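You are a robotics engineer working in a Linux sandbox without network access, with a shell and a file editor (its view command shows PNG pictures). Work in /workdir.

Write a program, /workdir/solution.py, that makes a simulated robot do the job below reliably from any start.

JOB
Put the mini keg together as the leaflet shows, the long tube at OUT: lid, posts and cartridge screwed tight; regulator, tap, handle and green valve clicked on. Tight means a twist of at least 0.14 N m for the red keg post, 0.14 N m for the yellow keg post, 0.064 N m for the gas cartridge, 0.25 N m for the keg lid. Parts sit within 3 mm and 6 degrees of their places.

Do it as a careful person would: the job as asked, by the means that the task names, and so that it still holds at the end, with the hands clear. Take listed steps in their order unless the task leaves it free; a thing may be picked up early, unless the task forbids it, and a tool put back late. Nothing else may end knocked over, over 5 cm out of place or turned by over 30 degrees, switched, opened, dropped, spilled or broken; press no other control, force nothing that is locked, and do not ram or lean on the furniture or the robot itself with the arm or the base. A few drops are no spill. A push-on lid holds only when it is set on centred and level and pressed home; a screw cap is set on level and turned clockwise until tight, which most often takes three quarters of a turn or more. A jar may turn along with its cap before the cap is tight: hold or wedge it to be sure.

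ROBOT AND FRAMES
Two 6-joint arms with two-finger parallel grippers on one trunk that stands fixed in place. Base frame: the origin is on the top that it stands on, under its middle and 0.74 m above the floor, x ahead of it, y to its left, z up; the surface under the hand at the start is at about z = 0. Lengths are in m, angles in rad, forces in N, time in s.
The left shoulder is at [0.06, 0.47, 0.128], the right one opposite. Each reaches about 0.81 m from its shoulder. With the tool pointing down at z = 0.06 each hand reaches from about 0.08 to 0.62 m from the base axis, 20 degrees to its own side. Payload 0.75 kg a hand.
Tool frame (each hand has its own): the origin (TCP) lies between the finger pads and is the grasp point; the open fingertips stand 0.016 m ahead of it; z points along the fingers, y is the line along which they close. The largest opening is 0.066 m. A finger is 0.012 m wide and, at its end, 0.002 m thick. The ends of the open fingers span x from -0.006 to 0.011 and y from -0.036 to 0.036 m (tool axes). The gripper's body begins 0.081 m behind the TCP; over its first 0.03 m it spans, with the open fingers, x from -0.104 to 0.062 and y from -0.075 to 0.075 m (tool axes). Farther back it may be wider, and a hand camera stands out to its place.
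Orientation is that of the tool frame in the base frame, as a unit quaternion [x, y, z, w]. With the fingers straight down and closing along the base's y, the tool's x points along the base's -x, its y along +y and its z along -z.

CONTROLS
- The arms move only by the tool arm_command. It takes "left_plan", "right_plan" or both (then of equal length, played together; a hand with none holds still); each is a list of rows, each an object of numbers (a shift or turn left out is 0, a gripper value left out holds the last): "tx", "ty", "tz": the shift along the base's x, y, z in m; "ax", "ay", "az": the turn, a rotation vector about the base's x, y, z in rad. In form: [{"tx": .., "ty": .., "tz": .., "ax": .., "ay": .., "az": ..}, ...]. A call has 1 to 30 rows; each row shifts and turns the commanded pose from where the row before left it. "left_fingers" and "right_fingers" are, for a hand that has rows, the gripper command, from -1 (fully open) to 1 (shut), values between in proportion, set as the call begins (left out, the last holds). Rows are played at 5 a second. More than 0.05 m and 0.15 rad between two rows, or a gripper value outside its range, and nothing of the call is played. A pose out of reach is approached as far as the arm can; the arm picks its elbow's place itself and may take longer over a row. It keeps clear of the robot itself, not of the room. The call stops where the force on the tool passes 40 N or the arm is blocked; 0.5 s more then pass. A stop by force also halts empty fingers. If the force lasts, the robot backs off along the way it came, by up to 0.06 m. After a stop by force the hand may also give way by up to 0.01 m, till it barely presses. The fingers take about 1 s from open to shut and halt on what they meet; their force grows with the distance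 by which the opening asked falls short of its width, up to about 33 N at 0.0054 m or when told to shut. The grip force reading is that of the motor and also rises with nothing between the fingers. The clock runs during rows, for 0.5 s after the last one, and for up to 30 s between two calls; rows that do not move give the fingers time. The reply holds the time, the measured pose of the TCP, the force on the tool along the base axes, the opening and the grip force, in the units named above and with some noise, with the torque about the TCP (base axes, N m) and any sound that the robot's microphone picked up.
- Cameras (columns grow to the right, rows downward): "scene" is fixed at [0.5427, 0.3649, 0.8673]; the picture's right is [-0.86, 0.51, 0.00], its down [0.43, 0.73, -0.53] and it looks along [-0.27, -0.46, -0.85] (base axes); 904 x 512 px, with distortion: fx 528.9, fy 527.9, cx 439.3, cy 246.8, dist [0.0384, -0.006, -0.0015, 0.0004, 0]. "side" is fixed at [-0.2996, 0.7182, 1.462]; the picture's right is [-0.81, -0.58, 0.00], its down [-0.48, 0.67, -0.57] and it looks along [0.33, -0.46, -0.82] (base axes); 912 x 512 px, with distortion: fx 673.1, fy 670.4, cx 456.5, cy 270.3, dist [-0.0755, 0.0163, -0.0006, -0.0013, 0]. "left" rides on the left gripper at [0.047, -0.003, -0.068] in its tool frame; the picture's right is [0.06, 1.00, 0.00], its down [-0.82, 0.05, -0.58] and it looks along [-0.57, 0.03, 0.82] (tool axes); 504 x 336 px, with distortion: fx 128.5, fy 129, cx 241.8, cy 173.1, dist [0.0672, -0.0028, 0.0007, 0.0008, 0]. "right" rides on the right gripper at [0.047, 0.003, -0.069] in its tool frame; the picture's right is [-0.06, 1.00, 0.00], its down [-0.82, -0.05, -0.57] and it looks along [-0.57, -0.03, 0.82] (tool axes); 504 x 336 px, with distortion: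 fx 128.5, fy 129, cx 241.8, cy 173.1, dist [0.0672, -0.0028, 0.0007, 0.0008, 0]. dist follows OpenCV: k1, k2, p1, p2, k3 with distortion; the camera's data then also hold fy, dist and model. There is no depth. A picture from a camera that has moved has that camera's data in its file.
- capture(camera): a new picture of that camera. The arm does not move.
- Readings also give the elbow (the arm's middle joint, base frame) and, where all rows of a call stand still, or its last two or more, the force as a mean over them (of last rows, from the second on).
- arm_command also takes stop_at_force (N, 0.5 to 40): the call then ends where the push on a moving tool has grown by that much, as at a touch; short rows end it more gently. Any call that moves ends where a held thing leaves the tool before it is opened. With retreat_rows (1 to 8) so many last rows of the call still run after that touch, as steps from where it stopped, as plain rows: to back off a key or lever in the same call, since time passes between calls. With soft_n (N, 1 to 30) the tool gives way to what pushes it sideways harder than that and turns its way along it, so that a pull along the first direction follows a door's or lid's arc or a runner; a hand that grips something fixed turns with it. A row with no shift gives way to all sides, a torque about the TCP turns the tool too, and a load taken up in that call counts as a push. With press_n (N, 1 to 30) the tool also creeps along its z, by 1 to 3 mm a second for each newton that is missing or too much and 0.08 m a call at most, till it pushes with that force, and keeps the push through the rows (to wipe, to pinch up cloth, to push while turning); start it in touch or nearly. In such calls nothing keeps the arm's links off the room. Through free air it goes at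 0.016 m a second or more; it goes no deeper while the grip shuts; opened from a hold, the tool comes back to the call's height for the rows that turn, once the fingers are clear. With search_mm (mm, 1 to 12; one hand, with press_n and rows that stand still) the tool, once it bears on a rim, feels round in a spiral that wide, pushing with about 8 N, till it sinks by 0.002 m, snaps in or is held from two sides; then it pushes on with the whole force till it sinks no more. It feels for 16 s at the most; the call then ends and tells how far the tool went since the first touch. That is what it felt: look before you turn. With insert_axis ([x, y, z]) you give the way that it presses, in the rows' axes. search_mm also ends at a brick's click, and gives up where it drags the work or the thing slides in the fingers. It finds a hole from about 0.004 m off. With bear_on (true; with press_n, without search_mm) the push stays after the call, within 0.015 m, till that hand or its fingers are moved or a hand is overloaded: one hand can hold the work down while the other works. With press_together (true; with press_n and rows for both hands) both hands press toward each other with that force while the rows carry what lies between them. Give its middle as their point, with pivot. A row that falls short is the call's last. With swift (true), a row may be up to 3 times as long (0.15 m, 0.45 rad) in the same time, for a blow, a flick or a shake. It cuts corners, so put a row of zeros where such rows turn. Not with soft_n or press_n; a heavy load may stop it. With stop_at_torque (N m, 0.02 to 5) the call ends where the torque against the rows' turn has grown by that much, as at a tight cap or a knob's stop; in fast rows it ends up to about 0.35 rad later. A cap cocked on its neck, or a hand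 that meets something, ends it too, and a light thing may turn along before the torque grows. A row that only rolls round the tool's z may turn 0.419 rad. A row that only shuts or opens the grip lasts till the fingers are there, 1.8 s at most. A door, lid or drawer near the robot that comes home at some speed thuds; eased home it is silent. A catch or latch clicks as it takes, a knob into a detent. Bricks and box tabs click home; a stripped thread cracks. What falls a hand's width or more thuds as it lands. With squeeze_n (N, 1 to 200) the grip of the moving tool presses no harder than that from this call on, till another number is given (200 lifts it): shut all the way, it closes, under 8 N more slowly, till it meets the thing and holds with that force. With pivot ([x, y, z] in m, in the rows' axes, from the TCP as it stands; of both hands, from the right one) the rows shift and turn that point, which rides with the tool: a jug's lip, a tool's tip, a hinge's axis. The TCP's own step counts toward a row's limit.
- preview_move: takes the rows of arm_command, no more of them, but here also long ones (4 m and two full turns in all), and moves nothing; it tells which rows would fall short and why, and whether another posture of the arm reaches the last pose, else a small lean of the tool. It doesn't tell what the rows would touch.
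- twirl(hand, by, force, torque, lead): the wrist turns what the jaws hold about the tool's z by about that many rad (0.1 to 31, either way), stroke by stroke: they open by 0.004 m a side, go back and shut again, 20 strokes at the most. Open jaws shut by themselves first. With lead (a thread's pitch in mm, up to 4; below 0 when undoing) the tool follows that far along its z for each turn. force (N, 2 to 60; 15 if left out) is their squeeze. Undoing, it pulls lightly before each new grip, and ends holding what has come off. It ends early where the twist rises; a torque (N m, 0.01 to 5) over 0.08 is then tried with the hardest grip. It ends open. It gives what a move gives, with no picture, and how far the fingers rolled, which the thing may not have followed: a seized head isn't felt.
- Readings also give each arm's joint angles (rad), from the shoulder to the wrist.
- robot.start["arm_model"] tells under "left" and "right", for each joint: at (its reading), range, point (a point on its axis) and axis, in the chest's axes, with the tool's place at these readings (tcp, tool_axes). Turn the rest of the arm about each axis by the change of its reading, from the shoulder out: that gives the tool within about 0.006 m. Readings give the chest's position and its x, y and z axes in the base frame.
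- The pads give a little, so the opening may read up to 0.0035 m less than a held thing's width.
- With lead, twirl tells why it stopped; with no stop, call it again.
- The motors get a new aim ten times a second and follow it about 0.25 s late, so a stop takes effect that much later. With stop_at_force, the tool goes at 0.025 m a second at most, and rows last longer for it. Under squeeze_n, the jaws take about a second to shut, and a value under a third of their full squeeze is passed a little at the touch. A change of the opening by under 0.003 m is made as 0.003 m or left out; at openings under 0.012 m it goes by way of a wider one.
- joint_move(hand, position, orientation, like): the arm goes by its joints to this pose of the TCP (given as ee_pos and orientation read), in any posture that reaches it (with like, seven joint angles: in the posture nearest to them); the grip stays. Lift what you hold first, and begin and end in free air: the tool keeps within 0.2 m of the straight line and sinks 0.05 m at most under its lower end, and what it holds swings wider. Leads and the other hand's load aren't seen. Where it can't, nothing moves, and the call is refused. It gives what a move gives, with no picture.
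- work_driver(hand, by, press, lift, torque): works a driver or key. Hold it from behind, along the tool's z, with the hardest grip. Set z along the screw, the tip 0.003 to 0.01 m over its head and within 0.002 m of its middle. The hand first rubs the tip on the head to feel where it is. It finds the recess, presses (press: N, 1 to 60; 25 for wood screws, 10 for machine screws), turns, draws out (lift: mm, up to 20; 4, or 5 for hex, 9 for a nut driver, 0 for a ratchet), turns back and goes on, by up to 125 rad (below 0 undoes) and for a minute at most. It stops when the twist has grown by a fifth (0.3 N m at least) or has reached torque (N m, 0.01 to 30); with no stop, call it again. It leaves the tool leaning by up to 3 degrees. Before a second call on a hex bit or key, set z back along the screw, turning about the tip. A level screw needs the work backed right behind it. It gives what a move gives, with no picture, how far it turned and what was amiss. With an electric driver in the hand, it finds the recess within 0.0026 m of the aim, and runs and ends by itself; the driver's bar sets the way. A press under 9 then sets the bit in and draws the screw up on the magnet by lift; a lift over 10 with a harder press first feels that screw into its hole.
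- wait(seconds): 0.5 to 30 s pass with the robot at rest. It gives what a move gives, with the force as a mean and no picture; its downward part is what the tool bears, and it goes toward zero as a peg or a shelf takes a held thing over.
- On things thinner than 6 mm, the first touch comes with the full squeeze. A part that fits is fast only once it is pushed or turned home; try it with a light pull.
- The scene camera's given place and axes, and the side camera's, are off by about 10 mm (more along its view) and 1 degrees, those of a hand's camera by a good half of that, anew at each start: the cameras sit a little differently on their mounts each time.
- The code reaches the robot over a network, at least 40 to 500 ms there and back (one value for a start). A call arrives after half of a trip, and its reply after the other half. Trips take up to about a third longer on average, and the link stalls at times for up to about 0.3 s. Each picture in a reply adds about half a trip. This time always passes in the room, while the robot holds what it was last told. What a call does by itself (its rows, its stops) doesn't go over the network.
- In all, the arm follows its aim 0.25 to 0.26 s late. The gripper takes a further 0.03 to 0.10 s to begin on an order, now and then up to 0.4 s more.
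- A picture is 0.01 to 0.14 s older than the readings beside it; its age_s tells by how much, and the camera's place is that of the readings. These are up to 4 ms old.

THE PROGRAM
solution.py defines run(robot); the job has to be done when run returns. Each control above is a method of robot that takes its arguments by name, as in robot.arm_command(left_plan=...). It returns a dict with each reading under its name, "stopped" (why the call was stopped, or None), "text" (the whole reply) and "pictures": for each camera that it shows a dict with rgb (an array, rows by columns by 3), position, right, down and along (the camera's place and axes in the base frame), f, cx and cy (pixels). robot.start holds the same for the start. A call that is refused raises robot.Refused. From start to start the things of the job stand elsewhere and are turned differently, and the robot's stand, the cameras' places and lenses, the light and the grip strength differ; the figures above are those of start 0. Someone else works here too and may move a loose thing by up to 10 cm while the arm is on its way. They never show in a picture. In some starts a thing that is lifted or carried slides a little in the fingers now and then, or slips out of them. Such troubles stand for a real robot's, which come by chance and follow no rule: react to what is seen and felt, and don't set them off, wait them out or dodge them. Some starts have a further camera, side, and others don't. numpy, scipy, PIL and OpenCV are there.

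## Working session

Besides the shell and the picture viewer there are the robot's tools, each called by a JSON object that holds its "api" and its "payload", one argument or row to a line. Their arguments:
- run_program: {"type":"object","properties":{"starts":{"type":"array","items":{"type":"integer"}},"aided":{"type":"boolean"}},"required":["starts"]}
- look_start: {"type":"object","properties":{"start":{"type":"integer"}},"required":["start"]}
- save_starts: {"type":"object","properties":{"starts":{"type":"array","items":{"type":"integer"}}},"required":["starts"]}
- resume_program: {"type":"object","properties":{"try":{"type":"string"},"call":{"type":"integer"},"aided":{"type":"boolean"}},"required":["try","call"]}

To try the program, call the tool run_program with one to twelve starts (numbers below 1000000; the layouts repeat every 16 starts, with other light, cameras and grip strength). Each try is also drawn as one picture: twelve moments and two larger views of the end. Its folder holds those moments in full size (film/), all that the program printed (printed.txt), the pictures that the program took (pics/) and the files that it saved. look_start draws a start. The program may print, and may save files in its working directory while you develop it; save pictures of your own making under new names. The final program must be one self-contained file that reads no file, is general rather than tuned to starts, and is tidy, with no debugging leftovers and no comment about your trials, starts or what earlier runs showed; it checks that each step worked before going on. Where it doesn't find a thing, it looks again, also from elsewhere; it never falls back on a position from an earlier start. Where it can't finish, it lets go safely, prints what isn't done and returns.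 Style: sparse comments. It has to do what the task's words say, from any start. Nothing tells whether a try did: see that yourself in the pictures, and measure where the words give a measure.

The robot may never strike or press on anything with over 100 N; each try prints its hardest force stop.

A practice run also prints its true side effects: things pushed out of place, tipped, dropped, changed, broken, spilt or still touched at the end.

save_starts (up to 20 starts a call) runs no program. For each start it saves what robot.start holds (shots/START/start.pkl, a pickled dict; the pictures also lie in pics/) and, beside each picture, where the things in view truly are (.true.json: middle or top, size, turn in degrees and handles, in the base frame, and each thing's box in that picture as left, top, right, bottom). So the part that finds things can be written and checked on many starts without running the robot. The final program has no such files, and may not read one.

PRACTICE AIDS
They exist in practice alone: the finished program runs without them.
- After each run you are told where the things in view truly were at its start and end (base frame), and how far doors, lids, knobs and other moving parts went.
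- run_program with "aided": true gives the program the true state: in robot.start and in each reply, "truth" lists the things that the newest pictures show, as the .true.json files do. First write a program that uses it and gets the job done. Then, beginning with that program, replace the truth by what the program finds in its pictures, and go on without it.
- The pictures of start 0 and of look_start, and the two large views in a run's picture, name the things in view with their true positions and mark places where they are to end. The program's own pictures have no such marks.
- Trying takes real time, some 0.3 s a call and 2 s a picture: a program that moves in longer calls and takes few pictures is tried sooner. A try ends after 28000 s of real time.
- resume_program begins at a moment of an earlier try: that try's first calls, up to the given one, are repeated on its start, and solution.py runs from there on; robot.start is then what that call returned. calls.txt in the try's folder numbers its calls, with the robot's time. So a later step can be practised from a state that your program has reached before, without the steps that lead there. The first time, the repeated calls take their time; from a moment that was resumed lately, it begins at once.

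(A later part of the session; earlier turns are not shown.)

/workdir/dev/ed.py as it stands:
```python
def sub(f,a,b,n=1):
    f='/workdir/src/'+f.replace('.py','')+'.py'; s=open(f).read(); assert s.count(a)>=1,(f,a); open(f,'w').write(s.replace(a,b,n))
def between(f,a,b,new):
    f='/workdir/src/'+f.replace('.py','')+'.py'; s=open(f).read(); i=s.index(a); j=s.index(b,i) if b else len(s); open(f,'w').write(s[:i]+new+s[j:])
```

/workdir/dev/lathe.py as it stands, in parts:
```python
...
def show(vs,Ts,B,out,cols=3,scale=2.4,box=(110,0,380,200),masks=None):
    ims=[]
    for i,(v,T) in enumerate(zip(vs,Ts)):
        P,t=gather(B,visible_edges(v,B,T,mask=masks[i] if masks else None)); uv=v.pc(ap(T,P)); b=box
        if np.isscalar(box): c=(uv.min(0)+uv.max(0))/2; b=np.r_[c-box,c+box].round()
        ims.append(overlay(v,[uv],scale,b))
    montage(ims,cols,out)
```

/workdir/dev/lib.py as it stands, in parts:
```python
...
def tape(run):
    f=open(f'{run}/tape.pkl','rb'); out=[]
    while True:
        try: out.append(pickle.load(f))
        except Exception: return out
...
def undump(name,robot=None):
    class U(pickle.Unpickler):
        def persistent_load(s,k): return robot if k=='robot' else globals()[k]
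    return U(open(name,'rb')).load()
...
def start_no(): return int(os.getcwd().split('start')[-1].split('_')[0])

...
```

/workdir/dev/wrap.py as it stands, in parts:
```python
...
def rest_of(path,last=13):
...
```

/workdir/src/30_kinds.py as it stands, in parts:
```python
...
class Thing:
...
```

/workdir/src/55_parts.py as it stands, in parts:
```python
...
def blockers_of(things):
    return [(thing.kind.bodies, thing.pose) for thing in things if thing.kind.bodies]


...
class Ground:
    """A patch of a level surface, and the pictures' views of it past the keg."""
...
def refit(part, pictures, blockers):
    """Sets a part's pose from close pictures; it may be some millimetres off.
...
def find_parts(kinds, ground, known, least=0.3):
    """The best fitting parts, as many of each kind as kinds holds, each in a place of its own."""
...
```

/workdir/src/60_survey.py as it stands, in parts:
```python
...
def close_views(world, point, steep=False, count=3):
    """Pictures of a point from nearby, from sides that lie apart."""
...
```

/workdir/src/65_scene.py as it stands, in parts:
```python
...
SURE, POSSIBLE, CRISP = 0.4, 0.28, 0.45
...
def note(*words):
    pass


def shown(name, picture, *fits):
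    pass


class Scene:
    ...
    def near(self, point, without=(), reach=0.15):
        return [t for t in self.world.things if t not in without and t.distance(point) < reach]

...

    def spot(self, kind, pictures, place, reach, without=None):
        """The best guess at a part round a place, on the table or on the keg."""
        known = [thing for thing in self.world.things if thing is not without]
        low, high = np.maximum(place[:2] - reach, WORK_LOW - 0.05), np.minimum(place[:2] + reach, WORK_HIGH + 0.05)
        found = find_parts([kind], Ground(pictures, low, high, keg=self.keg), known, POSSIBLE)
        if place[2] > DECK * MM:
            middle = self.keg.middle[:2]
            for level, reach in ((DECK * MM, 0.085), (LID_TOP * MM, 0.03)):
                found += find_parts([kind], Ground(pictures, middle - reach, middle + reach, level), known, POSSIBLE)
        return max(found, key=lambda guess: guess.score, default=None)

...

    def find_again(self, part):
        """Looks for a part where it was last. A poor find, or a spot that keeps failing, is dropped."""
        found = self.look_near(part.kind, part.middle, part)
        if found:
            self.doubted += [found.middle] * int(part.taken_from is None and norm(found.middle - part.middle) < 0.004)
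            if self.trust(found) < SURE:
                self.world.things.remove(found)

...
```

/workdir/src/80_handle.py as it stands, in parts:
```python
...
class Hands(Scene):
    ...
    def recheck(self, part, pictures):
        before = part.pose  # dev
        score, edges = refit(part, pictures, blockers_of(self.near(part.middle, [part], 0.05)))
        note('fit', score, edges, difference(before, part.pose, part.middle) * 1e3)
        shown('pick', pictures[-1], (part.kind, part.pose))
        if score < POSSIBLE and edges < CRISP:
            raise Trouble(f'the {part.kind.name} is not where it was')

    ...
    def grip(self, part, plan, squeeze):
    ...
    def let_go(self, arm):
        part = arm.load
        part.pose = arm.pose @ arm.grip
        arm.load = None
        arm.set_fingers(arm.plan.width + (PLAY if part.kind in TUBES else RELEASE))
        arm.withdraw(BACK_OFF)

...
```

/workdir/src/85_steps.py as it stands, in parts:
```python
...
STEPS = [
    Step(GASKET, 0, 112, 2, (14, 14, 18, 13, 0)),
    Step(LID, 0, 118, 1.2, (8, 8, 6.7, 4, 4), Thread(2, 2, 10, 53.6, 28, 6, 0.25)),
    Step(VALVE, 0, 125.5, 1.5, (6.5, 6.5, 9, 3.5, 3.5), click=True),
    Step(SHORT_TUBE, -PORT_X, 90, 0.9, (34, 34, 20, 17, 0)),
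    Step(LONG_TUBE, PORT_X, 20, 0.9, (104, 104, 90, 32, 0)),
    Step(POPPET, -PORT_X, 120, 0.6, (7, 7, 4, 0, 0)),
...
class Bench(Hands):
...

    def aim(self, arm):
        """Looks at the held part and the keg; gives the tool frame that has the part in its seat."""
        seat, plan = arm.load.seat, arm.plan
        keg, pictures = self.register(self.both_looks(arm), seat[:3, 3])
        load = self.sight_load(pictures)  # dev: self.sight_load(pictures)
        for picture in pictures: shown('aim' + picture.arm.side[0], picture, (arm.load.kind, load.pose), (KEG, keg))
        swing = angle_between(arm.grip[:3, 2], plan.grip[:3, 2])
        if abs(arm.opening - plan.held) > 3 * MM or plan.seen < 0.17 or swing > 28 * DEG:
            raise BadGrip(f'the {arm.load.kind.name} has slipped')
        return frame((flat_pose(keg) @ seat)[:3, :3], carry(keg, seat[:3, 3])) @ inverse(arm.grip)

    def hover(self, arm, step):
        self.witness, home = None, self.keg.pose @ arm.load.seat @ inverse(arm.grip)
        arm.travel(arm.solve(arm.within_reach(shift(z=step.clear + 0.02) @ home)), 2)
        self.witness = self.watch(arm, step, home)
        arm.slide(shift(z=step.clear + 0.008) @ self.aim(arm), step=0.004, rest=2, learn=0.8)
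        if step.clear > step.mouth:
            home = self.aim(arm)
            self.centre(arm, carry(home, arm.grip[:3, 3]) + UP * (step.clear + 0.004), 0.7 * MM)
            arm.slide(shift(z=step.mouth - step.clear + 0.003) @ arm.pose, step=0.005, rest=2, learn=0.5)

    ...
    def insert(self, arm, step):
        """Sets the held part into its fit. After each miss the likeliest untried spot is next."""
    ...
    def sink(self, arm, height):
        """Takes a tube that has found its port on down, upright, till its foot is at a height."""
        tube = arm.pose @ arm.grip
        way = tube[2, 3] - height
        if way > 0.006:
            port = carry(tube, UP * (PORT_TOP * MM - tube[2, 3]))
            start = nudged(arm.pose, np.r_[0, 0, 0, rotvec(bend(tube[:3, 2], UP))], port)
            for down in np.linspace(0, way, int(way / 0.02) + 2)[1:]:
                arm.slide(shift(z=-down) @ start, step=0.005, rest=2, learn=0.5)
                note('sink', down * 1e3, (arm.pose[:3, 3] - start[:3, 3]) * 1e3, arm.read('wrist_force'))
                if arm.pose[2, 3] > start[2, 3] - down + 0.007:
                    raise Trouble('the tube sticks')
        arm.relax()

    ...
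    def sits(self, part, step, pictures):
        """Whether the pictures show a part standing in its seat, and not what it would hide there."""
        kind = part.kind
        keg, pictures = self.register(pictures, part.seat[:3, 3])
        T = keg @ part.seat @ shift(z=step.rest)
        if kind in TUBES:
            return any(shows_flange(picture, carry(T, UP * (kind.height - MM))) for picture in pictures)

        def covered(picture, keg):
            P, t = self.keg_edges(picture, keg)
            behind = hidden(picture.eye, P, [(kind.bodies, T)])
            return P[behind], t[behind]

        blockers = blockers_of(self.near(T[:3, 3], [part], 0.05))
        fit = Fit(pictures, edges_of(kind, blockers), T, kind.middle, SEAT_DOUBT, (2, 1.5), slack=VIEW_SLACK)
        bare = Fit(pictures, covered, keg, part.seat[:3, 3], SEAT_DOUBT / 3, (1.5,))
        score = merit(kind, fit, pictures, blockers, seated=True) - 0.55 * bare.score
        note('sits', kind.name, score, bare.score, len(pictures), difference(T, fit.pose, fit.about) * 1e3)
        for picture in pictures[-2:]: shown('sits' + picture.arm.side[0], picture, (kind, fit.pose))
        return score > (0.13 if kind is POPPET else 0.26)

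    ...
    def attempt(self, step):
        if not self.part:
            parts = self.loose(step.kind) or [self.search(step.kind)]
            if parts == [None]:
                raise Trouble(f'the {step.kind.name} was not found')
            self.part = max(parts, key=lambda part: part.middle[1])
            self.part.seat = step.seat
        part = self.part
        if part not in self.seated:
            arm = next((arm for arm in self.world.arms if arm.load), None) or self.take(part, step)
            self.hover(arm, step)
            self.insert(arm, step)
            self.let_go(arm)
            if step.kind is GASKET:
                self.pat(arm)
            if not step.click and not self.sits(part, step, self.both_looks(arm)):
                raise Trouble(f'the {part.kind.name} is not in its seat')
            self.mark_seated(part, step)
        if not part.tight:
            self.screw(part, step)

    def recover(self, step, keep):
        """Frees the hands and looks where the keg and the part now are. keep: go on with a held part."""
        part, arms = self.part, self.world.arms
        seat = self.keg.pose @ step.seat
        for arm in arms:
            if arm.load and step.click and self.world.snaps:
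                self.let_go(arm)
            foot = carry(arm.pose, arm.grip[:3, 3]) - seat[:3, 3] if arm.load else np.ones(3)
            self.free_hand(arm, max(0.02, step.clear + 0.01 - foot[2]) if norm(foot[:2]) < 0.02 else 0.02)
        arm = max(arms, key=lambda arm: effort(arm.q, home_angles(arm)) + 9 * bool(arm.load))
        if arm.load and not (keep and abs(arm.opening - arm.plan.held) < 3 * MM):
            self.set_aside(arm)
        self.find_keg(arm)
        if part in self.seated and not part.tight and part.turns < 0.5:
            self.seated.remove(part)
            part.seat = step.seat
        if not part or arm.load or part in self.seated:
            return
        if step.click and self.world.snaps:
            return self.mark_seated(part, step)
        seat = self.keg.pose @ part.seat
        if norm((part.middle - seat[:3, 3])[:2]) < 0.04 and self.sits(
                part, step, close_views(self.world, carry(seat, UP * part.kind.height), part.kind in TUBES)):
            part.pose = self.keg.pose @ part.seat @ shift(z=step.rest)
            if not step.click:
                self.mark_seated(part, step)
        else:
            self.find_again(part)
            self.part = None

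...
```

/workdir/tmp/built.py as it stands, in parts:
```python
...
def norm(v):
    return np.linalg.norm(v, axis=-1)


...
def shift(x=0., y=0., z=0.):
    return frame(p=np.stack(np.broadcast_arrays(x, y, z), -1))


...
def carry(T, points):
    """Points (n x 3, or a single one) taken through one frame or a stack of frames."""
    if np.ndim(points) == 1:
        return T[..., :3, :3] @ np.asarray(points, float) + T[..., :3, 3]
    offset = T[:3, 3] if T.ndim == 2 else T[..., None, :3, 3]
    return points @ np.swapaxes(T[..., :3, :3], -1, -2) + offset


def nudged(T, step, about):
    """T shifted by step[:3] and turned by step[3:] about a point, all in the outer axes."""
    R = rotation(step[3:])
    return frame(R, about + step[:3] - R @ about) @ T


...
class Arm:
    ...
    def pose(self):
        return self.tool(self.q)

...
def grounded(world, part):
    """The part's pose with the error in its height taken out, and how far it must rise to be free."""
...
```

```bash
cd /workdir && awk '$1>=523 && $1<=720' runs/055_start73/log.txt | grep " keg 0\.\| load \|SLID\|TROUBLE\|watch" | cut -c1-170; cat dev/raw.py | head -30; cat dev/sheet.py; grep -n "keg \[" runs/054_start73/log.txt | head -3 | cut -c1-200
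```

```text
 535 load 1 0.44 [0.1 -0.1 -0.1 0.4 -0.1 -1.7] slid 0.45 [0.2 -0.1 -0.4 0.8 -14.7 -1.8] 6.90
 537 keg 0.40 289 [-1.7 -1.1 0.7 -22.6 -0.1 5.8]
 537 load 1 0.58 [-0.1 -0.0 -0.1 0.0 0.8 -0.0] slid 0.59 [0.1 -0.0 -0.2 0.0 26.3 0.5] 6.90
 539 keg 0.40 324 [0.5 2.4 0.4 -6.3 7.1 -7.4]
 539 load 1 0.64 [-0.0 -0.1 -0.1 0.0 0.7 -0.0] slid 0.64 [0.1 -0.1 -0.3 -0.0 14.2 0.2] 6.90
 558 keg 0.38 323 [0.4 0.5 0.6 -2.4 2.5 4.1]
 558 load 1 0.66 [-0.1 -0.1 -0.0 0.8 0.6 -2.9] slid 0.67 [0.1 -0.1 -1.0 0.6 2.4 -2.4] 6.90
 583 keg 0.41 325 [0.4 0.5 0.7 -6.0 4.8 -2.9]
 583 load 1 0.64 [-0.1 -0.1 0.0 1.2 0.6 -4.4] slid 0.70 [-0.4 -0.2 1.9 0.0 35.5 -5.6] 6.90
 603 keg 0.40 320 [0.2 0.4 1.0 -6.3 3.2 1.5]
 603 load 1 0.65 [-0.1 -0.1 0.0 0.9 0.8 -3.4] slid 0.68 [-0.3 -0.1 1.7 -0.2 42.7 -3.6] 6.90
 626 keg 0.40 320 [0.2 0.5 0.9 -8.7 4.7 0.0]
 626 load 1 0.60 [-0.1 -0.1 -0.2 1.3 0.1 -4.9] slid 0.67 [-0.4 -0.2 1.8 1.2 20.1 -5.6] 6.90
 656 keg 0.49 123 [1.0 1.0 -0.9 28.0 20.1 -9.2]
 656 load 1 0.12 [-0.1 0.0 -0.0 -0.0 0.3 0.1] slid 0.16 [0.6 -0.0 0.5 0.0 -0.4 -0.0] 6.90
 656 TROUBLE the short tube has slipped
 660 TROUBLE stopped in row 7 (left hand): the arm was blocked; the commanded pose is now the measured one
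 665 keg 0.50 164 [-23.4 2.0 -0.6 3.6 -0.9 272.0]
 668 keg 0.44 294 [-1.2 -1.1 0.8 -21.8 -6.6 17.6]
 668 load 1 0.66 [-0.4 -0.0 0.1 0.2 0.3 -0.6] slid 0.73 [-0.7 -0.1 1.9 -0.2 31.1 -1.5] 6.90
 670 keg 0.42 325 [0.2 2.6 0.4 -8.3 3.8 -8.7]
 670 load 1 0.60 [-0.4 -0.0 0.2 -0.0 -0.2 0.0] slid 0.71 [-0.9 -0.1 1.9 1.1 -16.5 -1.5] 6.90
 690 keg 0.43 325 [0.3 0.8 0.7 -9.9 0.6 0.1]
 690 load 1 0.64 [-0.4 -0.1 -0.0 0.6 0.0 -2.1] slid 0.72 [-0.8 -0.1 2.0 1.8 20.0 -2.9] 6.90
 714 keg 0.47 106 [0.4 1.3 -0.8 26.2 21.3 -6.1]
 714 load 1 0.27 [0.4 -0.0 0.3 0.0 -0.4 -0.0] slid 0.27 [0.4 -0.0 0.3 0.0 -1.3 -0.0] 6.90
 718 keg 0.36 238 [1.7 -2.7 0.1 -7.4 -0.3 6.3]
 718 TROUBLE the short tube is not in its seat
"""raw.py RUN n n n ... : crops of the raw pictures (hand cameras) round a base point given as @x,y,z (mm)"""
import sys; sys.path.insert(0,'/workdir/dev')
from lib import *
run=glob.glob('/workdir/runs/'+sys.argv[1]+'*')[0]; caps=[int(l.split()[0]) for l in open(run+'/calls.txt') if 'capture' in l]; fs=dict(zip(caps,sorted([f for f in glob.glob(run+'/pics/*.png') if not os.path.basename(f).startswith('000')],key=lambda f:int(os.path.basename(f).split('_')[0])))); ims=[]; at=None; R=0.04
for a in sys.argv[2:]:
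    if a[0]=='@': v=[float(x) for x in a[1:].split(',')]; at=np.array(v[:3])*MM; R=v[3]*MM if len(v)>3 else R; continue
    f=fs[int(a)]; d=json.load(open(f[:-4]+'.json')); d['rgb']=cv2.imread(f)[...,::-1].copy()
    d.setdefault('f',d.get('fx')); p=Picture(d); box=None
    if at is not None:
        c=p.project(at); r=max(R/norm(at-p.eye)*p.focal[0]*1.2,25); box=np.r_[c-r,c+r]
    ims.append(draw(p,(),320,box,a+os.path.basename(f)[3:-4]))
montage(ims,4)
import sys; sys.path.insert(0,'/workdir/dev')
from lib import *
# usage: sheet.py rundir [from [to [pattern]]]
run=glob.glob('/workdir/runs/'+sys.argv[1]+'*')[0]; a=int(sys.argv[2]) if len(sys.argv)>2 else 0; b=int(sys.argv[3]) if len(sys.argv)>3 else 99999
fs=[f for f in sorted(glob.glob(run+'/my/*'+(sys.argv[4] if len(sys.argv)>4 else '')+'*.png')) if a<=int(os.path.basename(f)[:4])<=b][:15]
if fs: montage([cv2.imread(f)[...,::-1] for f in fs],3 if len(fs)>4 else 2); print(len(fs))
7: 378 TRUTH short tube [-335.0 -66.6 5.0] yaw -43.00 tilt 85 keg [345.0 -119.0 63.0] -93.00 0 
15: 404 TRUTH long tube [-267.8 -163.2 5.0] yaw 65.00 tilt 89 keg [345.0 -119.0 63.0] -93.00 0 
22: 426 TRUTH poppet [-313.3 -174.6 5.0] yaw 138.00 tilt 90 keg [345.0 -119.0 63.0] -93.00 0 
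```

```bash
cd /workdir && cat > tmp/t3.py <<'EOF'
import sys; sys.path.insert(0,'/workdir/dev')
from lib import *
T=tape(glob.glob('runs/'+sys.argv[1]+'*')[0]); off=int(sys.argv[2]); side=sys.argv[5]
for n in range(int(sys.argv[3]),int(sys.argv[4])+1):
    name,k,r=T[n-off]
    rows=k.get(side+'_plan',[]); tot=np.array([[x.get(a,0) for a in('tx','ty','tz','ax','ay','az')] for x in rows]).sum(0) if rows else np.zeros(6)
    print(n,name,len(rows),(tot*1e3).round(0),'pos',np.round(np.array(r.get(side+'_ee_pos',[0]))*1e3,1),'q',np.round(np.delete(r.get(side+'_joint angles',[0]*7),2),3),'F',r.get(side+'_wrist_force'),r.get('stopped') and r['stopped'][:30])
EOF
python tmp/t3.py 055 466 648 668 left | cut -c1-220
```

```text
648 arm_command 1 [ 0. -0. -1.  2.  0.  0.] pos [334.9 -55.1 140.5] q [ 1.372  0.578  1.491 -1.497  0.981  1.972] F [0.0, 3.4, 0.4] None
649 arm_command 3 [ 0. -0. -6. 11.  2. -0.] pos [335.  -55.2 138.7] q [ 1.372  0.581  1.491 -1.499  0.981  1.97 ] F [-3.2, 4.8, 4.0] None
650 arm_command 3 [ 0. -0. -2.  3.  1. -0.] pos [334.9 -55.2 133.8] q [ 1.372  0.59   1.492 -1.503  0.983  1.97 ] F [-2.1, 5.3, 2.2] None
651 arm_command 3 [ 0. -0. -5.  9.  2. -0.] pos [334.9 -55.  129. ] q [ 1.372  0.599  1.492 -1.503  0.986  1.974] F [-2.0, 6.2, 3.5] None
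652 arm_command 3 [ 0. -0. -3.  4.  1.  0.] pos [334.7 -55.1 128. ] q [ 1.374  0.6    1.491 -1.504  0.988  1.972] F [-4.3, 8.5, 3.8] None
653 arm_command 3 [ 0. -0. -2.  3.  1. -0.] pos [334.8 -55.1 127.9] q [ 1.374  0.6    1.491 -1.503  0.988  1.97 ] F [-5.4, 8.9, 5.2] None
654 arm_command 3 [ 0. -0. -2.  3.  1.  0.] pos [334.8 -55.1 127.8] q [ 1.374  0.602  1.491 -1.504  0.988  1.972] F [-5.4, 8.0, 6.4] None
655 arm_command 3 [ 0. -0. -1.  2.  0. -0.] pos [334.8 -55.1 127.7] q [ 1.374  0.602  1.492 -1.504  0.988  1.974] F [-5.4, 8.2, 8.0] None
656 capture 0 [0. 0. 0. 0. 0. 0.] pos [0.] q [0 0 0 0 0 0] F None None
657 arm_command 0 [0. 0. 0. 0. 0. 0.] pos [334.8 -55.1 127.7] q [ 1.374  0.602  1.491 -1.504  0.988  1.97 ] F [-6.5, 11.6, 7.3] None
658 arm_command 2 [ -1.   2.  15. -17.  -9.   5.] pos [334.7 -55.1 127.9] q [ 1.374  0.602  1.491 -1.504  0.988  1.97 ] F [1.0, -3.5, -1.4] None
659 arm_command 7 [ -0.   0.  35. -19.  -4.   0.] pos [333.1 -53.8 129. ] q [ 1.374  0.592  1.48  -1.449  0.986  1.918] F [3.0, -9.4, -14.6] None
660 arm_command 30 [-158.  255. -132. 1199. 1094. -834.] pos [302.4 -59.5 143.6] q [ 1.436  0.588  1.388 -1.278  1.087  1.696] F [-2.4, 6.6, -1.3] stopped in row 7 (left hand): 
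661 arm_command 0 [0. 0. 0. 0. 0. 0.] pos [302.5 -59.1 143.3] q [ 1.436  0.588  1.386 -1.276  1.089  1.696] F [-2.5, 6.8, -2.1] None
662 arm_command 2 [  0.  -1.  15. -29.  -4.   4.] pos [302.5 -59.1 143.5] q [ 1.436  0.588  1.384 -1.272  1.091  1.696] F [-1.8, 6.1, -7.2] None
663 arm_command 6 [ -0.   0.  30. -20.  -0.   3.] pos [298.2 -63.2 148.1] q [ 1.44   0.586  1.351 -1.223  1.093  1.641] F [1.2, -5.9, -17.7] None
664 arm_command 26 [   30.     7.    89. -1396.  1619.  1343.] pos [332.4 -56.7 282. ] q [1.03  0.548 0.695 0.197 1.363 2.796] F [-5.3, 7.6, -5.0] None
665 capture 0 [0. 0. 0. 0. 0. 0.] pos [0.] q [0 0 0 0 0 0] F None None
666 joint_move 0 [0. 0. 0. 0. 0. 0.] pos [332.5 -56.8 282.2] q [1.03  0.548 0.691 0.197 1.363 2.796] F [1.5, -2.7, 0.9] None
667 arm_command 24 [  -36.     4.  -131.  1573. -1353. -1135.] pos [294.4 -48.8 161. ] q [ 1.482  0.653  1.276 -1.309  1.328  1.88 ] F [0.3, 0.5, 0.8] None
668 capture 0 [0. 0. 0. 0. 0. 0.] pos [0.] q [0 0 0 0 0 0] F None None
```

```bash
cd /workdir && cat > tmp/e.py <<'EOF'
import sys; sys.path.insert(0,'/workdir/dev')
from ed import *
f='85_steps.py'
sub(f,"(34, 34, 20, 17, 0)","(34, 34, 25, 17, 0)")
sub(f,"(104, 104, 90, 32, 0)","(104, 104, 95, 32, 0)")
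sub(f,"if way > 0.006:","if way > 0.004:")
sub(f,'''    def aim(self, arm):
        """Looks at the held part and the keg; gives the tool frame that has the part in its seat."""''','''    def aim(self, arm, least=0.17):
        """Looks at the held part and the keg; gives the tool frame that has the part in its seat.

        least is how well the part has to show."""''')
sub(f,"plan.seen < 0.17 or","plan.seen < least or")
sub(f,'''        home = self.aim(arm)
        off = carry''','''        home = self.aim(arm, 0)
        off = carry''')
sub(f,'''            if arm.load and step.click and self.world.snaps:
                self.let_go(arm)
            foot = carry(arm.pose, arm.grip[:3, 3]) - seat[:3, 3] if arm.load else np.ones(3)
''','''            foot = carry(arm.pose, arm.grip[:3, 3]) - seat[:3, 3] if arm.load else np.ones(3)
            in_port = step.kind in TUBES and norm(foot[:2]) < 0.004 and foot[2] < step.inside
            if arm.load and (in_port or step.click and self.world.snaps):
                self.let_go(arm)
''')
f='80_handle.py'
sub(f,'''        note('fit', score, edges,''','''        if part not in self.seated:
            sunk = grounded(self.world, part)[0][2, 3] - part.pose[2, 3]
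            part.pose = shift(z=max(sunk - 3.5 * MM, 0)) @ part.pose
        note('fit', score, edges,''')
f='65_scene.py'
between(f,'    def spot(','    def find_again','''    def spot(self, kind, pictures, place, reach):
        """The best guess at a part round a place, on the table or on the keg."""
        known = self.world.things
        low, high = np.maximum(place[:2] - reach, WORK_LOW - 0.05), np.minimum(place[:2] + reach, WORK_HIGH + 0.05)
        found = find_parts([kind], Ground(pictures, low, high, keg=self.keg), known, POSSIBLE)
        if place[2] > DECK * MM:
            middle = self.keg.middle[:2]
            for level, reach in ((DECK * MM, 0.085), (LID_TOP * MM, 0.03)):
                found += find_parts([kind], Ground(pictures, middle - reach, middle + reach, level), known, POSSIBLE)
        return [self.either_way(guess, pictures) for guess in found]

    def either_way(self, part, pictures):
        """A found part refitted; a slender one that lies may as well point the other way."""
        parts = [part]
        if part.kind in SLENDER and abs(part.pose[2, 2]) < 0.5:
            parts.append(Thing(part.kind, nudged(part.pose, np.r_[0, 0, 0, UP * np.pi], part.middle)))
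        for part in parts:
            part.score, part.edges = refit(part, pictures, blockers_of(self.near(part.middle)))
        return max(parts, key=lambda part: part.edges)

    def look_near(self, kind, place, old=None):
        """Looks closely for a part at or near a place; what it finds replaces old."""
        for _ in range(3):
            pictures = close_views(self.world, place, place[2] > DECK * MM)
            if old:
                self.world.things.remove(old)
            found = self.spot(kind, pictures, place, 0.04)
            if old and old.taken_from is None:
                found.append(self.either_way(Thing(kind, old.pose), pictures))
            if all(guess.score < SURE for guess in found):
                found += self.spot(kind, pictures, place, 0.14)
            guess = max(found, key=lambda guess: guess.score, default=None)
            if not guess or guess.score < POSSIBLE:
                note('look', kind.name, place * 1e3, 'NOTHING')
                return None
            note('look', kind.name, place * 1e3, guess.score, guess.edges, guess.middle * 1e3, guess.pose[2, 2], guess)
            shown('look', pictures[-1], (kind, guess.pose))
            self.world.things.append(guess)
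            if norm((guess.middle - place)[:2]) < 0.035:
                break
            old, place = guess, guess.middle
        return guess

''')
sub(f,'"""The best guess at a part round a place, on the table or on the keg."""','"""The best guesses at a part round a place: on the table, and on the keg if the place is up there."""')
EOF
python tmp/e.py; cat > tmp/s6.py <<'EOF'
import sys; sys.path.insert(0,'/workdir/dev')
from lib import *
import lib
from multiprocessing import Pool
def one(f):
    S=undump(f); B=S['B']; k=S['k']; L=[]; lib.note=lambda *a:L.append(a); lib.shown=lambda *a:None
    if k not in(3,4,5,6): return
    step=STEPS[k+2 if k<5 else k]; part=Thing(POPPET,np.eye(4)); part.seat=step.seat
    seat=carry(B.keg.pose,step.seat[:3,3]+UP*.012); there=any(t['name']=='poppet valve' and norm(seat-t['centre'])<.008 and t['tilt']<10 for t in S['truth'])
    if k>4 : B.world.things=[t for t in B.world.things if t is not S['part']]
    try: B.sits(part,step,S['pictures'])
    except Trouble: return
    a=[a for a in L if a[0]=='sits'][0]; return there,f'{a[2]*100:.0f}/{a[4]}'
with Pool(2) as p: R=[r for r in p.map(one,sorted(glob.glob('runs/0[45]*/cases/*_sits.pkl'))) if r]
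for t in(True,False): print(t,' '.join(sorted([r[1] for r in R if r[0]==t],key=lambda s:int(s.split('/')[0]))))
EOF
python tmp/s6.py 2>&1 | cut -c1-600
```

```text
True 23/3 24/2 24/2 25/3 25/1 26/3 26/2 26/3 26/3 26/2 27/2 27/2 27/2 28/2 29/3 29/2 29/2 30/3 30/2 30/3 30/2 30/2 31/2 31/1 33/3 33/3 34/3 34/2 34/2 35/2 38/2 38/3 38/2 38/2 46/2 47/2 51/2
False -16/2 -13/2 -8/2 -7/1 -5/2 -3/3 -3/1 -2/2 -0/2 0/2 -0/3 1/1 1/3 1/2 2/3 2/2 3/2 3/2 3/2 3/2 5/2 5/2 6/2 6/3 6/3 7/3 8/3 8/2 10/2 11/2 12/3 12/3 12/2 12/3 12/2 13/3 13/3 14/2 15/3 22/1 28/2
```

```bash
cd /workdir && sed -i "s/return there,f'{a\[2\]\*100:.0f}\/{a\[4\]}'/a[2]>.14 and not there and print(f,k,a[2],[((t['centre']-seat)*1e3,t['tilt']) for t in S['truth'] if t['name']=='poppet valve']); return there,f'{a[2]*100:.0f}\/{a[4]}'/" tmp/s6.py && python tmp/s6.py 2>&1 | head -6| cut -c1-250
```

```text
runs/050_start71/cases/0798_sits.pkl 5 0.2826237733691555 [(array([ 1.6998, -4.3507, -1.    ]), 23), (array([ 100.6998, -170.3507, -119.    ]), 0)]
runs/048_start68/cases/0506_sits.pkl 4 0.15156519613398958 [(array([  76.0542,  247.1215, -119.    ]), 0), (array([  83.0542,  -94.8785, -119.    ]), 0)]
runs/055_start73/cases/0718_sits.pkl 3 0.21825968152024725 [(array([ 158.9132,   59.7591, -119.    ]), 0), (array([-119.0868,  247.7591, -127.    ]), 90)]
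True 23/3 24/2 24/2 25/3 25/1 26/3 26/2 26/3 26/3 26/2 27/2 27/2 27/2 28/2 29/3 29/2 29/2 30/3 30/2 30/3 30/2 30/2 31/2 31/1 33/3 33/3 34/3 34/2 34/2 35/2 38/2 38/3 38/2 38/2 46/2 47/2 51/2
False -16/2 -13/2 -8/2 -7/1 -5/2 -3/3 -3/1 -2/2 -0/2 0/2 -0/3 1/1 1/3 1/2 2/3 2/2 3/2 3/2 3/2 3/2 5/2 5/2 6/2 6/3 6/3 7/3 8/3 8/2 10/2 11/2 12/3 12/3 12/2 12/3 12/2 13/3 13/3 14/2 15/3 22/1 28/2
```

```bash
cd /workdir && sed -i 's/return score > (0.13 if kind is POPPET/return score > (0.18 if kind is POPPET/' src/85_steps.py && cat > solution.py <<'EOF'
import sys; sys.path.insert(0,'/workdir/dev')
from wrap import *
def run(robot):
    path,last={71:('050_start71/state5.pkl',7),74:('050_start74/state9.pkl',10),76:('052_start76/dropped.pkl',7),77:('052_start77/dropped.pkl',7),78:('052_start78/dropped.pkl',7),79:('052_start79/dropped.pkl',10)}[start_no()]
    rest_of(path,last)(robot)
EOF
```

```text
(no output)
```

{"api": "resume_program", "payload": {
  "try": "050_start71",
  "call": 744,
  "aided": true
}}

```text
start 71: the program ran to its end; ended at 1762 s after 432 calls; force stops 0; side effects: none; picture: runs/056_start71/film.png
truly, at the start (base frame, m): mini keg middle [0.274, -0.083, 0.063], turned -166.0 degrees; short dip tube middle [0.278, 0.226, 0.018], turned -1.0 degrees; long dip tube middle [0.408, 0.211, 0.057], turned -87.0 degrees; poppet valve middle [0.43, 0.239, 0.013], turned -162.0 degrees; poppet valve middle [0.428, -0.24, 0.013], turned 77.0 degrees; lid gasket middle [0.109, -0.243, 0.003], turned 162.0 degrees; keg lid middle [0.228, -0.303, 0.007], turned -94.0 degrees; relief valve middle [0.457, -0.106, 0.009], turned -90.0 degrees; red keg post middle [0.298, 0.09, 0.013], turned 16.0 degrees; yellow keg post middle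 [0.129, -0.066, 0.013], turned -179.0 degrees; gas regulator middle [0.143, 0.264, 0.014], turned -63.0 degrees; tap coupler middle [0.301, -0.416, 0.01], turned -17.0 degrees; tap handle middle [0.342, -0.304, 0.011], turned 130.0 degrees; gas cartridge middle [0.163, 0.066, 0.009], turned 168.0 degrees; tube block middle [0.412, 0.157, 0.011], turned -87.0 degrees; valve block middle [0.428, -0.2, 0.008], turned -90.0 degrees
truly, at the end (base frame, m): mini keg middle [0.271, -0.084, 0.063], turned -165.0 degrees; short dip tube middle [0.315, -0.044, 0.117], turned -137.0 degrees; long dip tube middle [0.215, -0.099, 0.073], turned -23.0 degrees; poppet valve middle [0.215, -0.099, 0.132], turned 1.0 degrees; poppet valve middle [0.327, -0.07, 0.13], turned 74.0 degrees; lid gasket middle [0.27, -0.084, 0.115], turned 159.0 degrees; keg lid middle [0.271, -0.084, 0.125], turned 148.0 degrees; relief valve middle [0.271, -0.084, 0.136], turned -44.0 degrees; red keg post middle [0.298, 0.09, 0.013], turned 16.0 degrees; yellow keg post middle [0.129, -0.066, 0.013], turned -179.0 degrees; gas regulator middle [0.143, 0.264, 0.014], turned -63.0 degrees; tap coupler middle [0.301, -0.416, 0.01], turned -17.0 degrees; tap handle middle [0.342, -0.304, 0.011], turned 130.0 degrees; gas cartridge middle [0.163, 0.066, 0.009], turned 168.0 degrees; white lead middle [0.329, 0.384, 0.003]; white plug middle [0.309, 0.481, 0.006], turned 180.0 degrees
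```

{"api": "resume_program", "payload": {
  "try": "050_start74",
  "call": 878,
  "aided": true
}}

```text
start 74: the program ran to its end; ended at 1804 s after 105 calls; force stops 0; side effects: none; picture: runs/057_start74/film.png
truly, at the start (base frame, m): mini keg middle [0.414, -0.109, 0.063], turned -166.0 degrees; short dip tube middle [0.461, 0.139, 0.018], turned 143.0 degrees; long dip tube middle [0.422, 0.167, 0.057], turned -84.0 degrees; poppet valve middle [0.212, 0.024, 0.013], turned -109.0 degrees; poppet valve middle [0.521, 0.205, 0.013], turned 97.0 degrees; lid gasket middle [0.136, -0.211, 0.003], turned -19.0 degrees; keg lid middle [0.387, -0.28, 0.007], turned -95.0 degrees; relief valve middle [0.518, 0.054, 0.009], turned 97.0 degrees; red keg post middle [0.234, -0.023, 0.013], turned -170.0 degrees; yellow keg post middle [0.243, -0.176, 0.013], turned -149.0 degrees; gas regulator middle [0.15, -0.11, 0.014], turned -83.0 degrees; tap coupler middle [0.382, -0.42, 0.01], turned -51.0 degrees; tap handle middle [0.243, -0.362, 0.011], turned -40.0 degrees; gas cartridge middle [0.175, 0.091, 0.009], turned -77.0 degrees; pear brew jar middle [0.482, 0.532, 0.061], turned -90.0 degrees; white plug middle [0.399, 0.431, 0.006], turned -180.0 degrees
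truly, at the end (base frame, m): mini keg middle [0.414, -0.11, 0.063], turned -166.0 degrees; short dip tube middle [0.47, -0.096, 0.108], turned -166.0 degrees; long dip tube middle [0.357, -0.124, 0.073], turned -39.0 degrees; poppet valve middle [0.358, -0.124, 0.132], turned -159.0 degrees; poppet valve middle [0.47, -0.096, 0.132], turned 157.0 degrees; lid gasket middle [0.413, -0.109, 0.115], turned -169.0 degrees; keg lid middle [0.414, -0.11, 0.125], turned -74.0 degrees; relief valve middle [0.414, -0.11, 0.137], turned 134.0 degrees; red keg post middle [0.47, -0.095, 0.129], turned -91.0 degrees; yellow keg post middle [0.357, -0.124, 0.129], turned -140.0 degrees; gas regulator middle [0.469, -0.092, 0.152], turned -164.0 degrees; tap coupler middle [0.382, -0.42, 0.01], turned -51.0 degrees; tap handle middle [0.243, -0.362, 0.011], turned -40.0 degrees; gas cartridge middle [0.175, 0.091, 0.009], turned -77.0 degrees; white plug middle [0.359, 0.431, 0.006], turned -180.0 degrees; white plug middle [0.399, 0.431, 0.006], turned -180.0 degrees
```

{"api": "resume_program", "payload": {
  "try": "052_start76",
  "call": 456,
  "aided": true
}}

```text
start 76: the program ran to its end; ended at 1095 s after 43 calls; force stops 0; side effects: none; picture: runs/058_start76/film.png
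truly, at the start (base frame, m): mini keg middle [0.298, -0.081, 0.063], turned -86.0 degrees; short dip tube middle [0.458, 0.22, 0.018], turned 59.0 degrees; long dip tube middle [0.398, 0.204, 0.057], turned -90.0 degrees; poppet valve middle [0.218, 0.08, 0.013], turned -25.0 degrees; poppet valve middle [0.451, -0.035, 0.013], turned 174.0 degrees; lid gasket middle [0.096, -0.011, 0.003], turned -47.0 degrees; keg lid middle [0.258, -0.364, 0.007], turned 163.0 degrees; relief valve middle [0.439, -0.096, 0.009], turned -148.0 degrees; red keg post middle [0.334, 0.071, 0.013], turned 52.0 degrees; yellow keg post middle [0.302, -0.293, 0.013], turned -144.0 degrees; gas regulator middle [0.295, 0.208, 0.014], turned 91.0 degrees; tap coupler middle [0.363, -0.314, 0.01], turned -120.0 degrees; tap handle middle [0.116, -0.318, 0.011], turned -93.0 degrees; gas cartridge middle [0.288, 0.132, 0.009], turned 22.0 degrees; pear brew jar middle [0.432, 0.582, 0.061], turned -90.0 degrees; white plug middle [0.309, 0.481, 0.006], turned -180.0 degrees
truly, at the end (base frame, m): mini keg middle [0.297, -0.081, 0.063], turned -86.0 degrees; short dip tube middle [0.244, -0.063, 0.117], turned -154.0 degrees; long dip tube middle [0.398, 0.204, 0.057], turned -90.0 degrees; poppet valve middle [0.321, -0.127, 0.117], turned -42.0 degrees; poppet valve middle [0.451, -0.035, 0.013], turned 174.0 degrees; lid gasket middle [0.298, -0.081, 0.115], turned 47.0 degrees; keg lid middle [0.297, -0.081, 0.125], turned 64.0 degrees; relief valve middle [0.297, -0.082, 0.136], turned -24.0 degrees; red keg post middle [0.334, 0.071, 0.013], turned 52.0 degrees; yellow keg post middle [0.248, -0.286, 0.011], turned 141.0 degrees; gas regulator middle [0.295, 0.208, 0.014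], turned 91.0 degrees; tap coupler middle [0.363, -0.314, 0.01], turned -120.0 degrees; tap handle middle [0.116, -0.318, 0.011], turned -93.0 degrees; gas cartridge middle [0.288, 0.132, 0.009], turned 22.0 degrees; white lead middle [0.329, 0.384, 0.003]; red plug middle [0.381, 0.481, 0.007], turned -180.0 degrees
EXC AttributeError("'float' object has no attribute 'astype'")
```

{"api": "resume_program", "payload": {
  "try": "052_start79",
  "call": 465,
  "aided": true
}}

```text
start 79: the program ran to its end; ended at 2593 s after 1054 calls; force stops 1, the hardest at 54 N; side effects: none; picture: runs/059_start79/film.png
truly, at the start (base frame, m): mini keg middle [0.248, -0.072, 0.063], turned -92.0 degrees; short dip tube middle [0.46, 0.155, 0.018], turned -142.0 degrees; long dip tube middle [0.398, 0.204, 0.057], turned -90.0 degrees; poppet valve middle [0.18, 0.23, 0.013], turned -83.0 degrees; poppet valve middle [0.308, 0.172, 0.013], turned 102.0 degrees; lid gasket middle [0.353, -0.227, 0.003], turned 103.0 degrees; keg lid middle [0.164, -0.278, 0.007], turned -158.0 degrees; relief valve middle [0.454, -0.123, 0.009], turned 18.0 degrees; red keg post middle [0.183, 0.049, 0.013], turned 3.0 degrees; yellow keg post middle [0.27, -0.271, 0.013], turned 22.0 degrees; gas regulator middle [0.304, 0.116, 0.014], turned 133.0 degrees; tap coupler middle [0.387, -0.317, 0.01], turned -138.0 degrees; tap handle middle [0.393, -0.037, 0.011], turned -9.0 degrees; gas cartridge middle [0.142, 0.104, 0.009], turned -169.0 degrees; pear brew jar middle [0.432, 0.582, 0.061], turned -90.0 degrees; red plug middle [0.381, 0.481, 0.007], turned -180.0 degrees
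truly, at the end (base frame, m): mini keg middle [0.249, -0.075, 0.063], turned -93.0 degrees; long dip tube middle [0.246, -0.133, 0.073], turned 85.0 degrees; poppet valve middle [0.246, -0.133, 0.132], turned 42.0 degrees; poppet valve middle [0.232, -0.017, 0.117], turned -5.0 degrees; lid gasket middle [0.249, -0.076, 0.115], turned -138.0 degrees; keg lid middle [0.249, -0.075, 0.125], turned 77.0 degrees; relief valve middle [0.249, -0.075, 0.136], turned -49.0 degrees; red keg post middle [0.252, -0.017, 0.129], turned 23.0 degrees; yellow keg post middle [0.245, -0.133, 0.129], turned -18.0 degrees; gas regulator middle [0.248, -0.017, 0.152], turned -95.0 degrees; tap coupler middle [0.387, -0.317, 0.01], turned -138.0 degrees; tap handle middle [0.393, -0.037, 0.011], turned -9.0 degrees; gas cartridge middle [0.142, 0.104, 0.009], turned -169.0 degrees; white lead middle [0.329, 0.384, 0.003]; white plug middle [0.309, 0.481, 0.006], turned 180.0 degrees; white plug middle [0.349, 0.481, 0.006], turned -180.0 degrees
  [stop] 910 arm_command stopped in row 2 (right hand): the force on the tool passed its limit at 54 N (the readings are from after the stop); the commanded pose is now the measured one
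```

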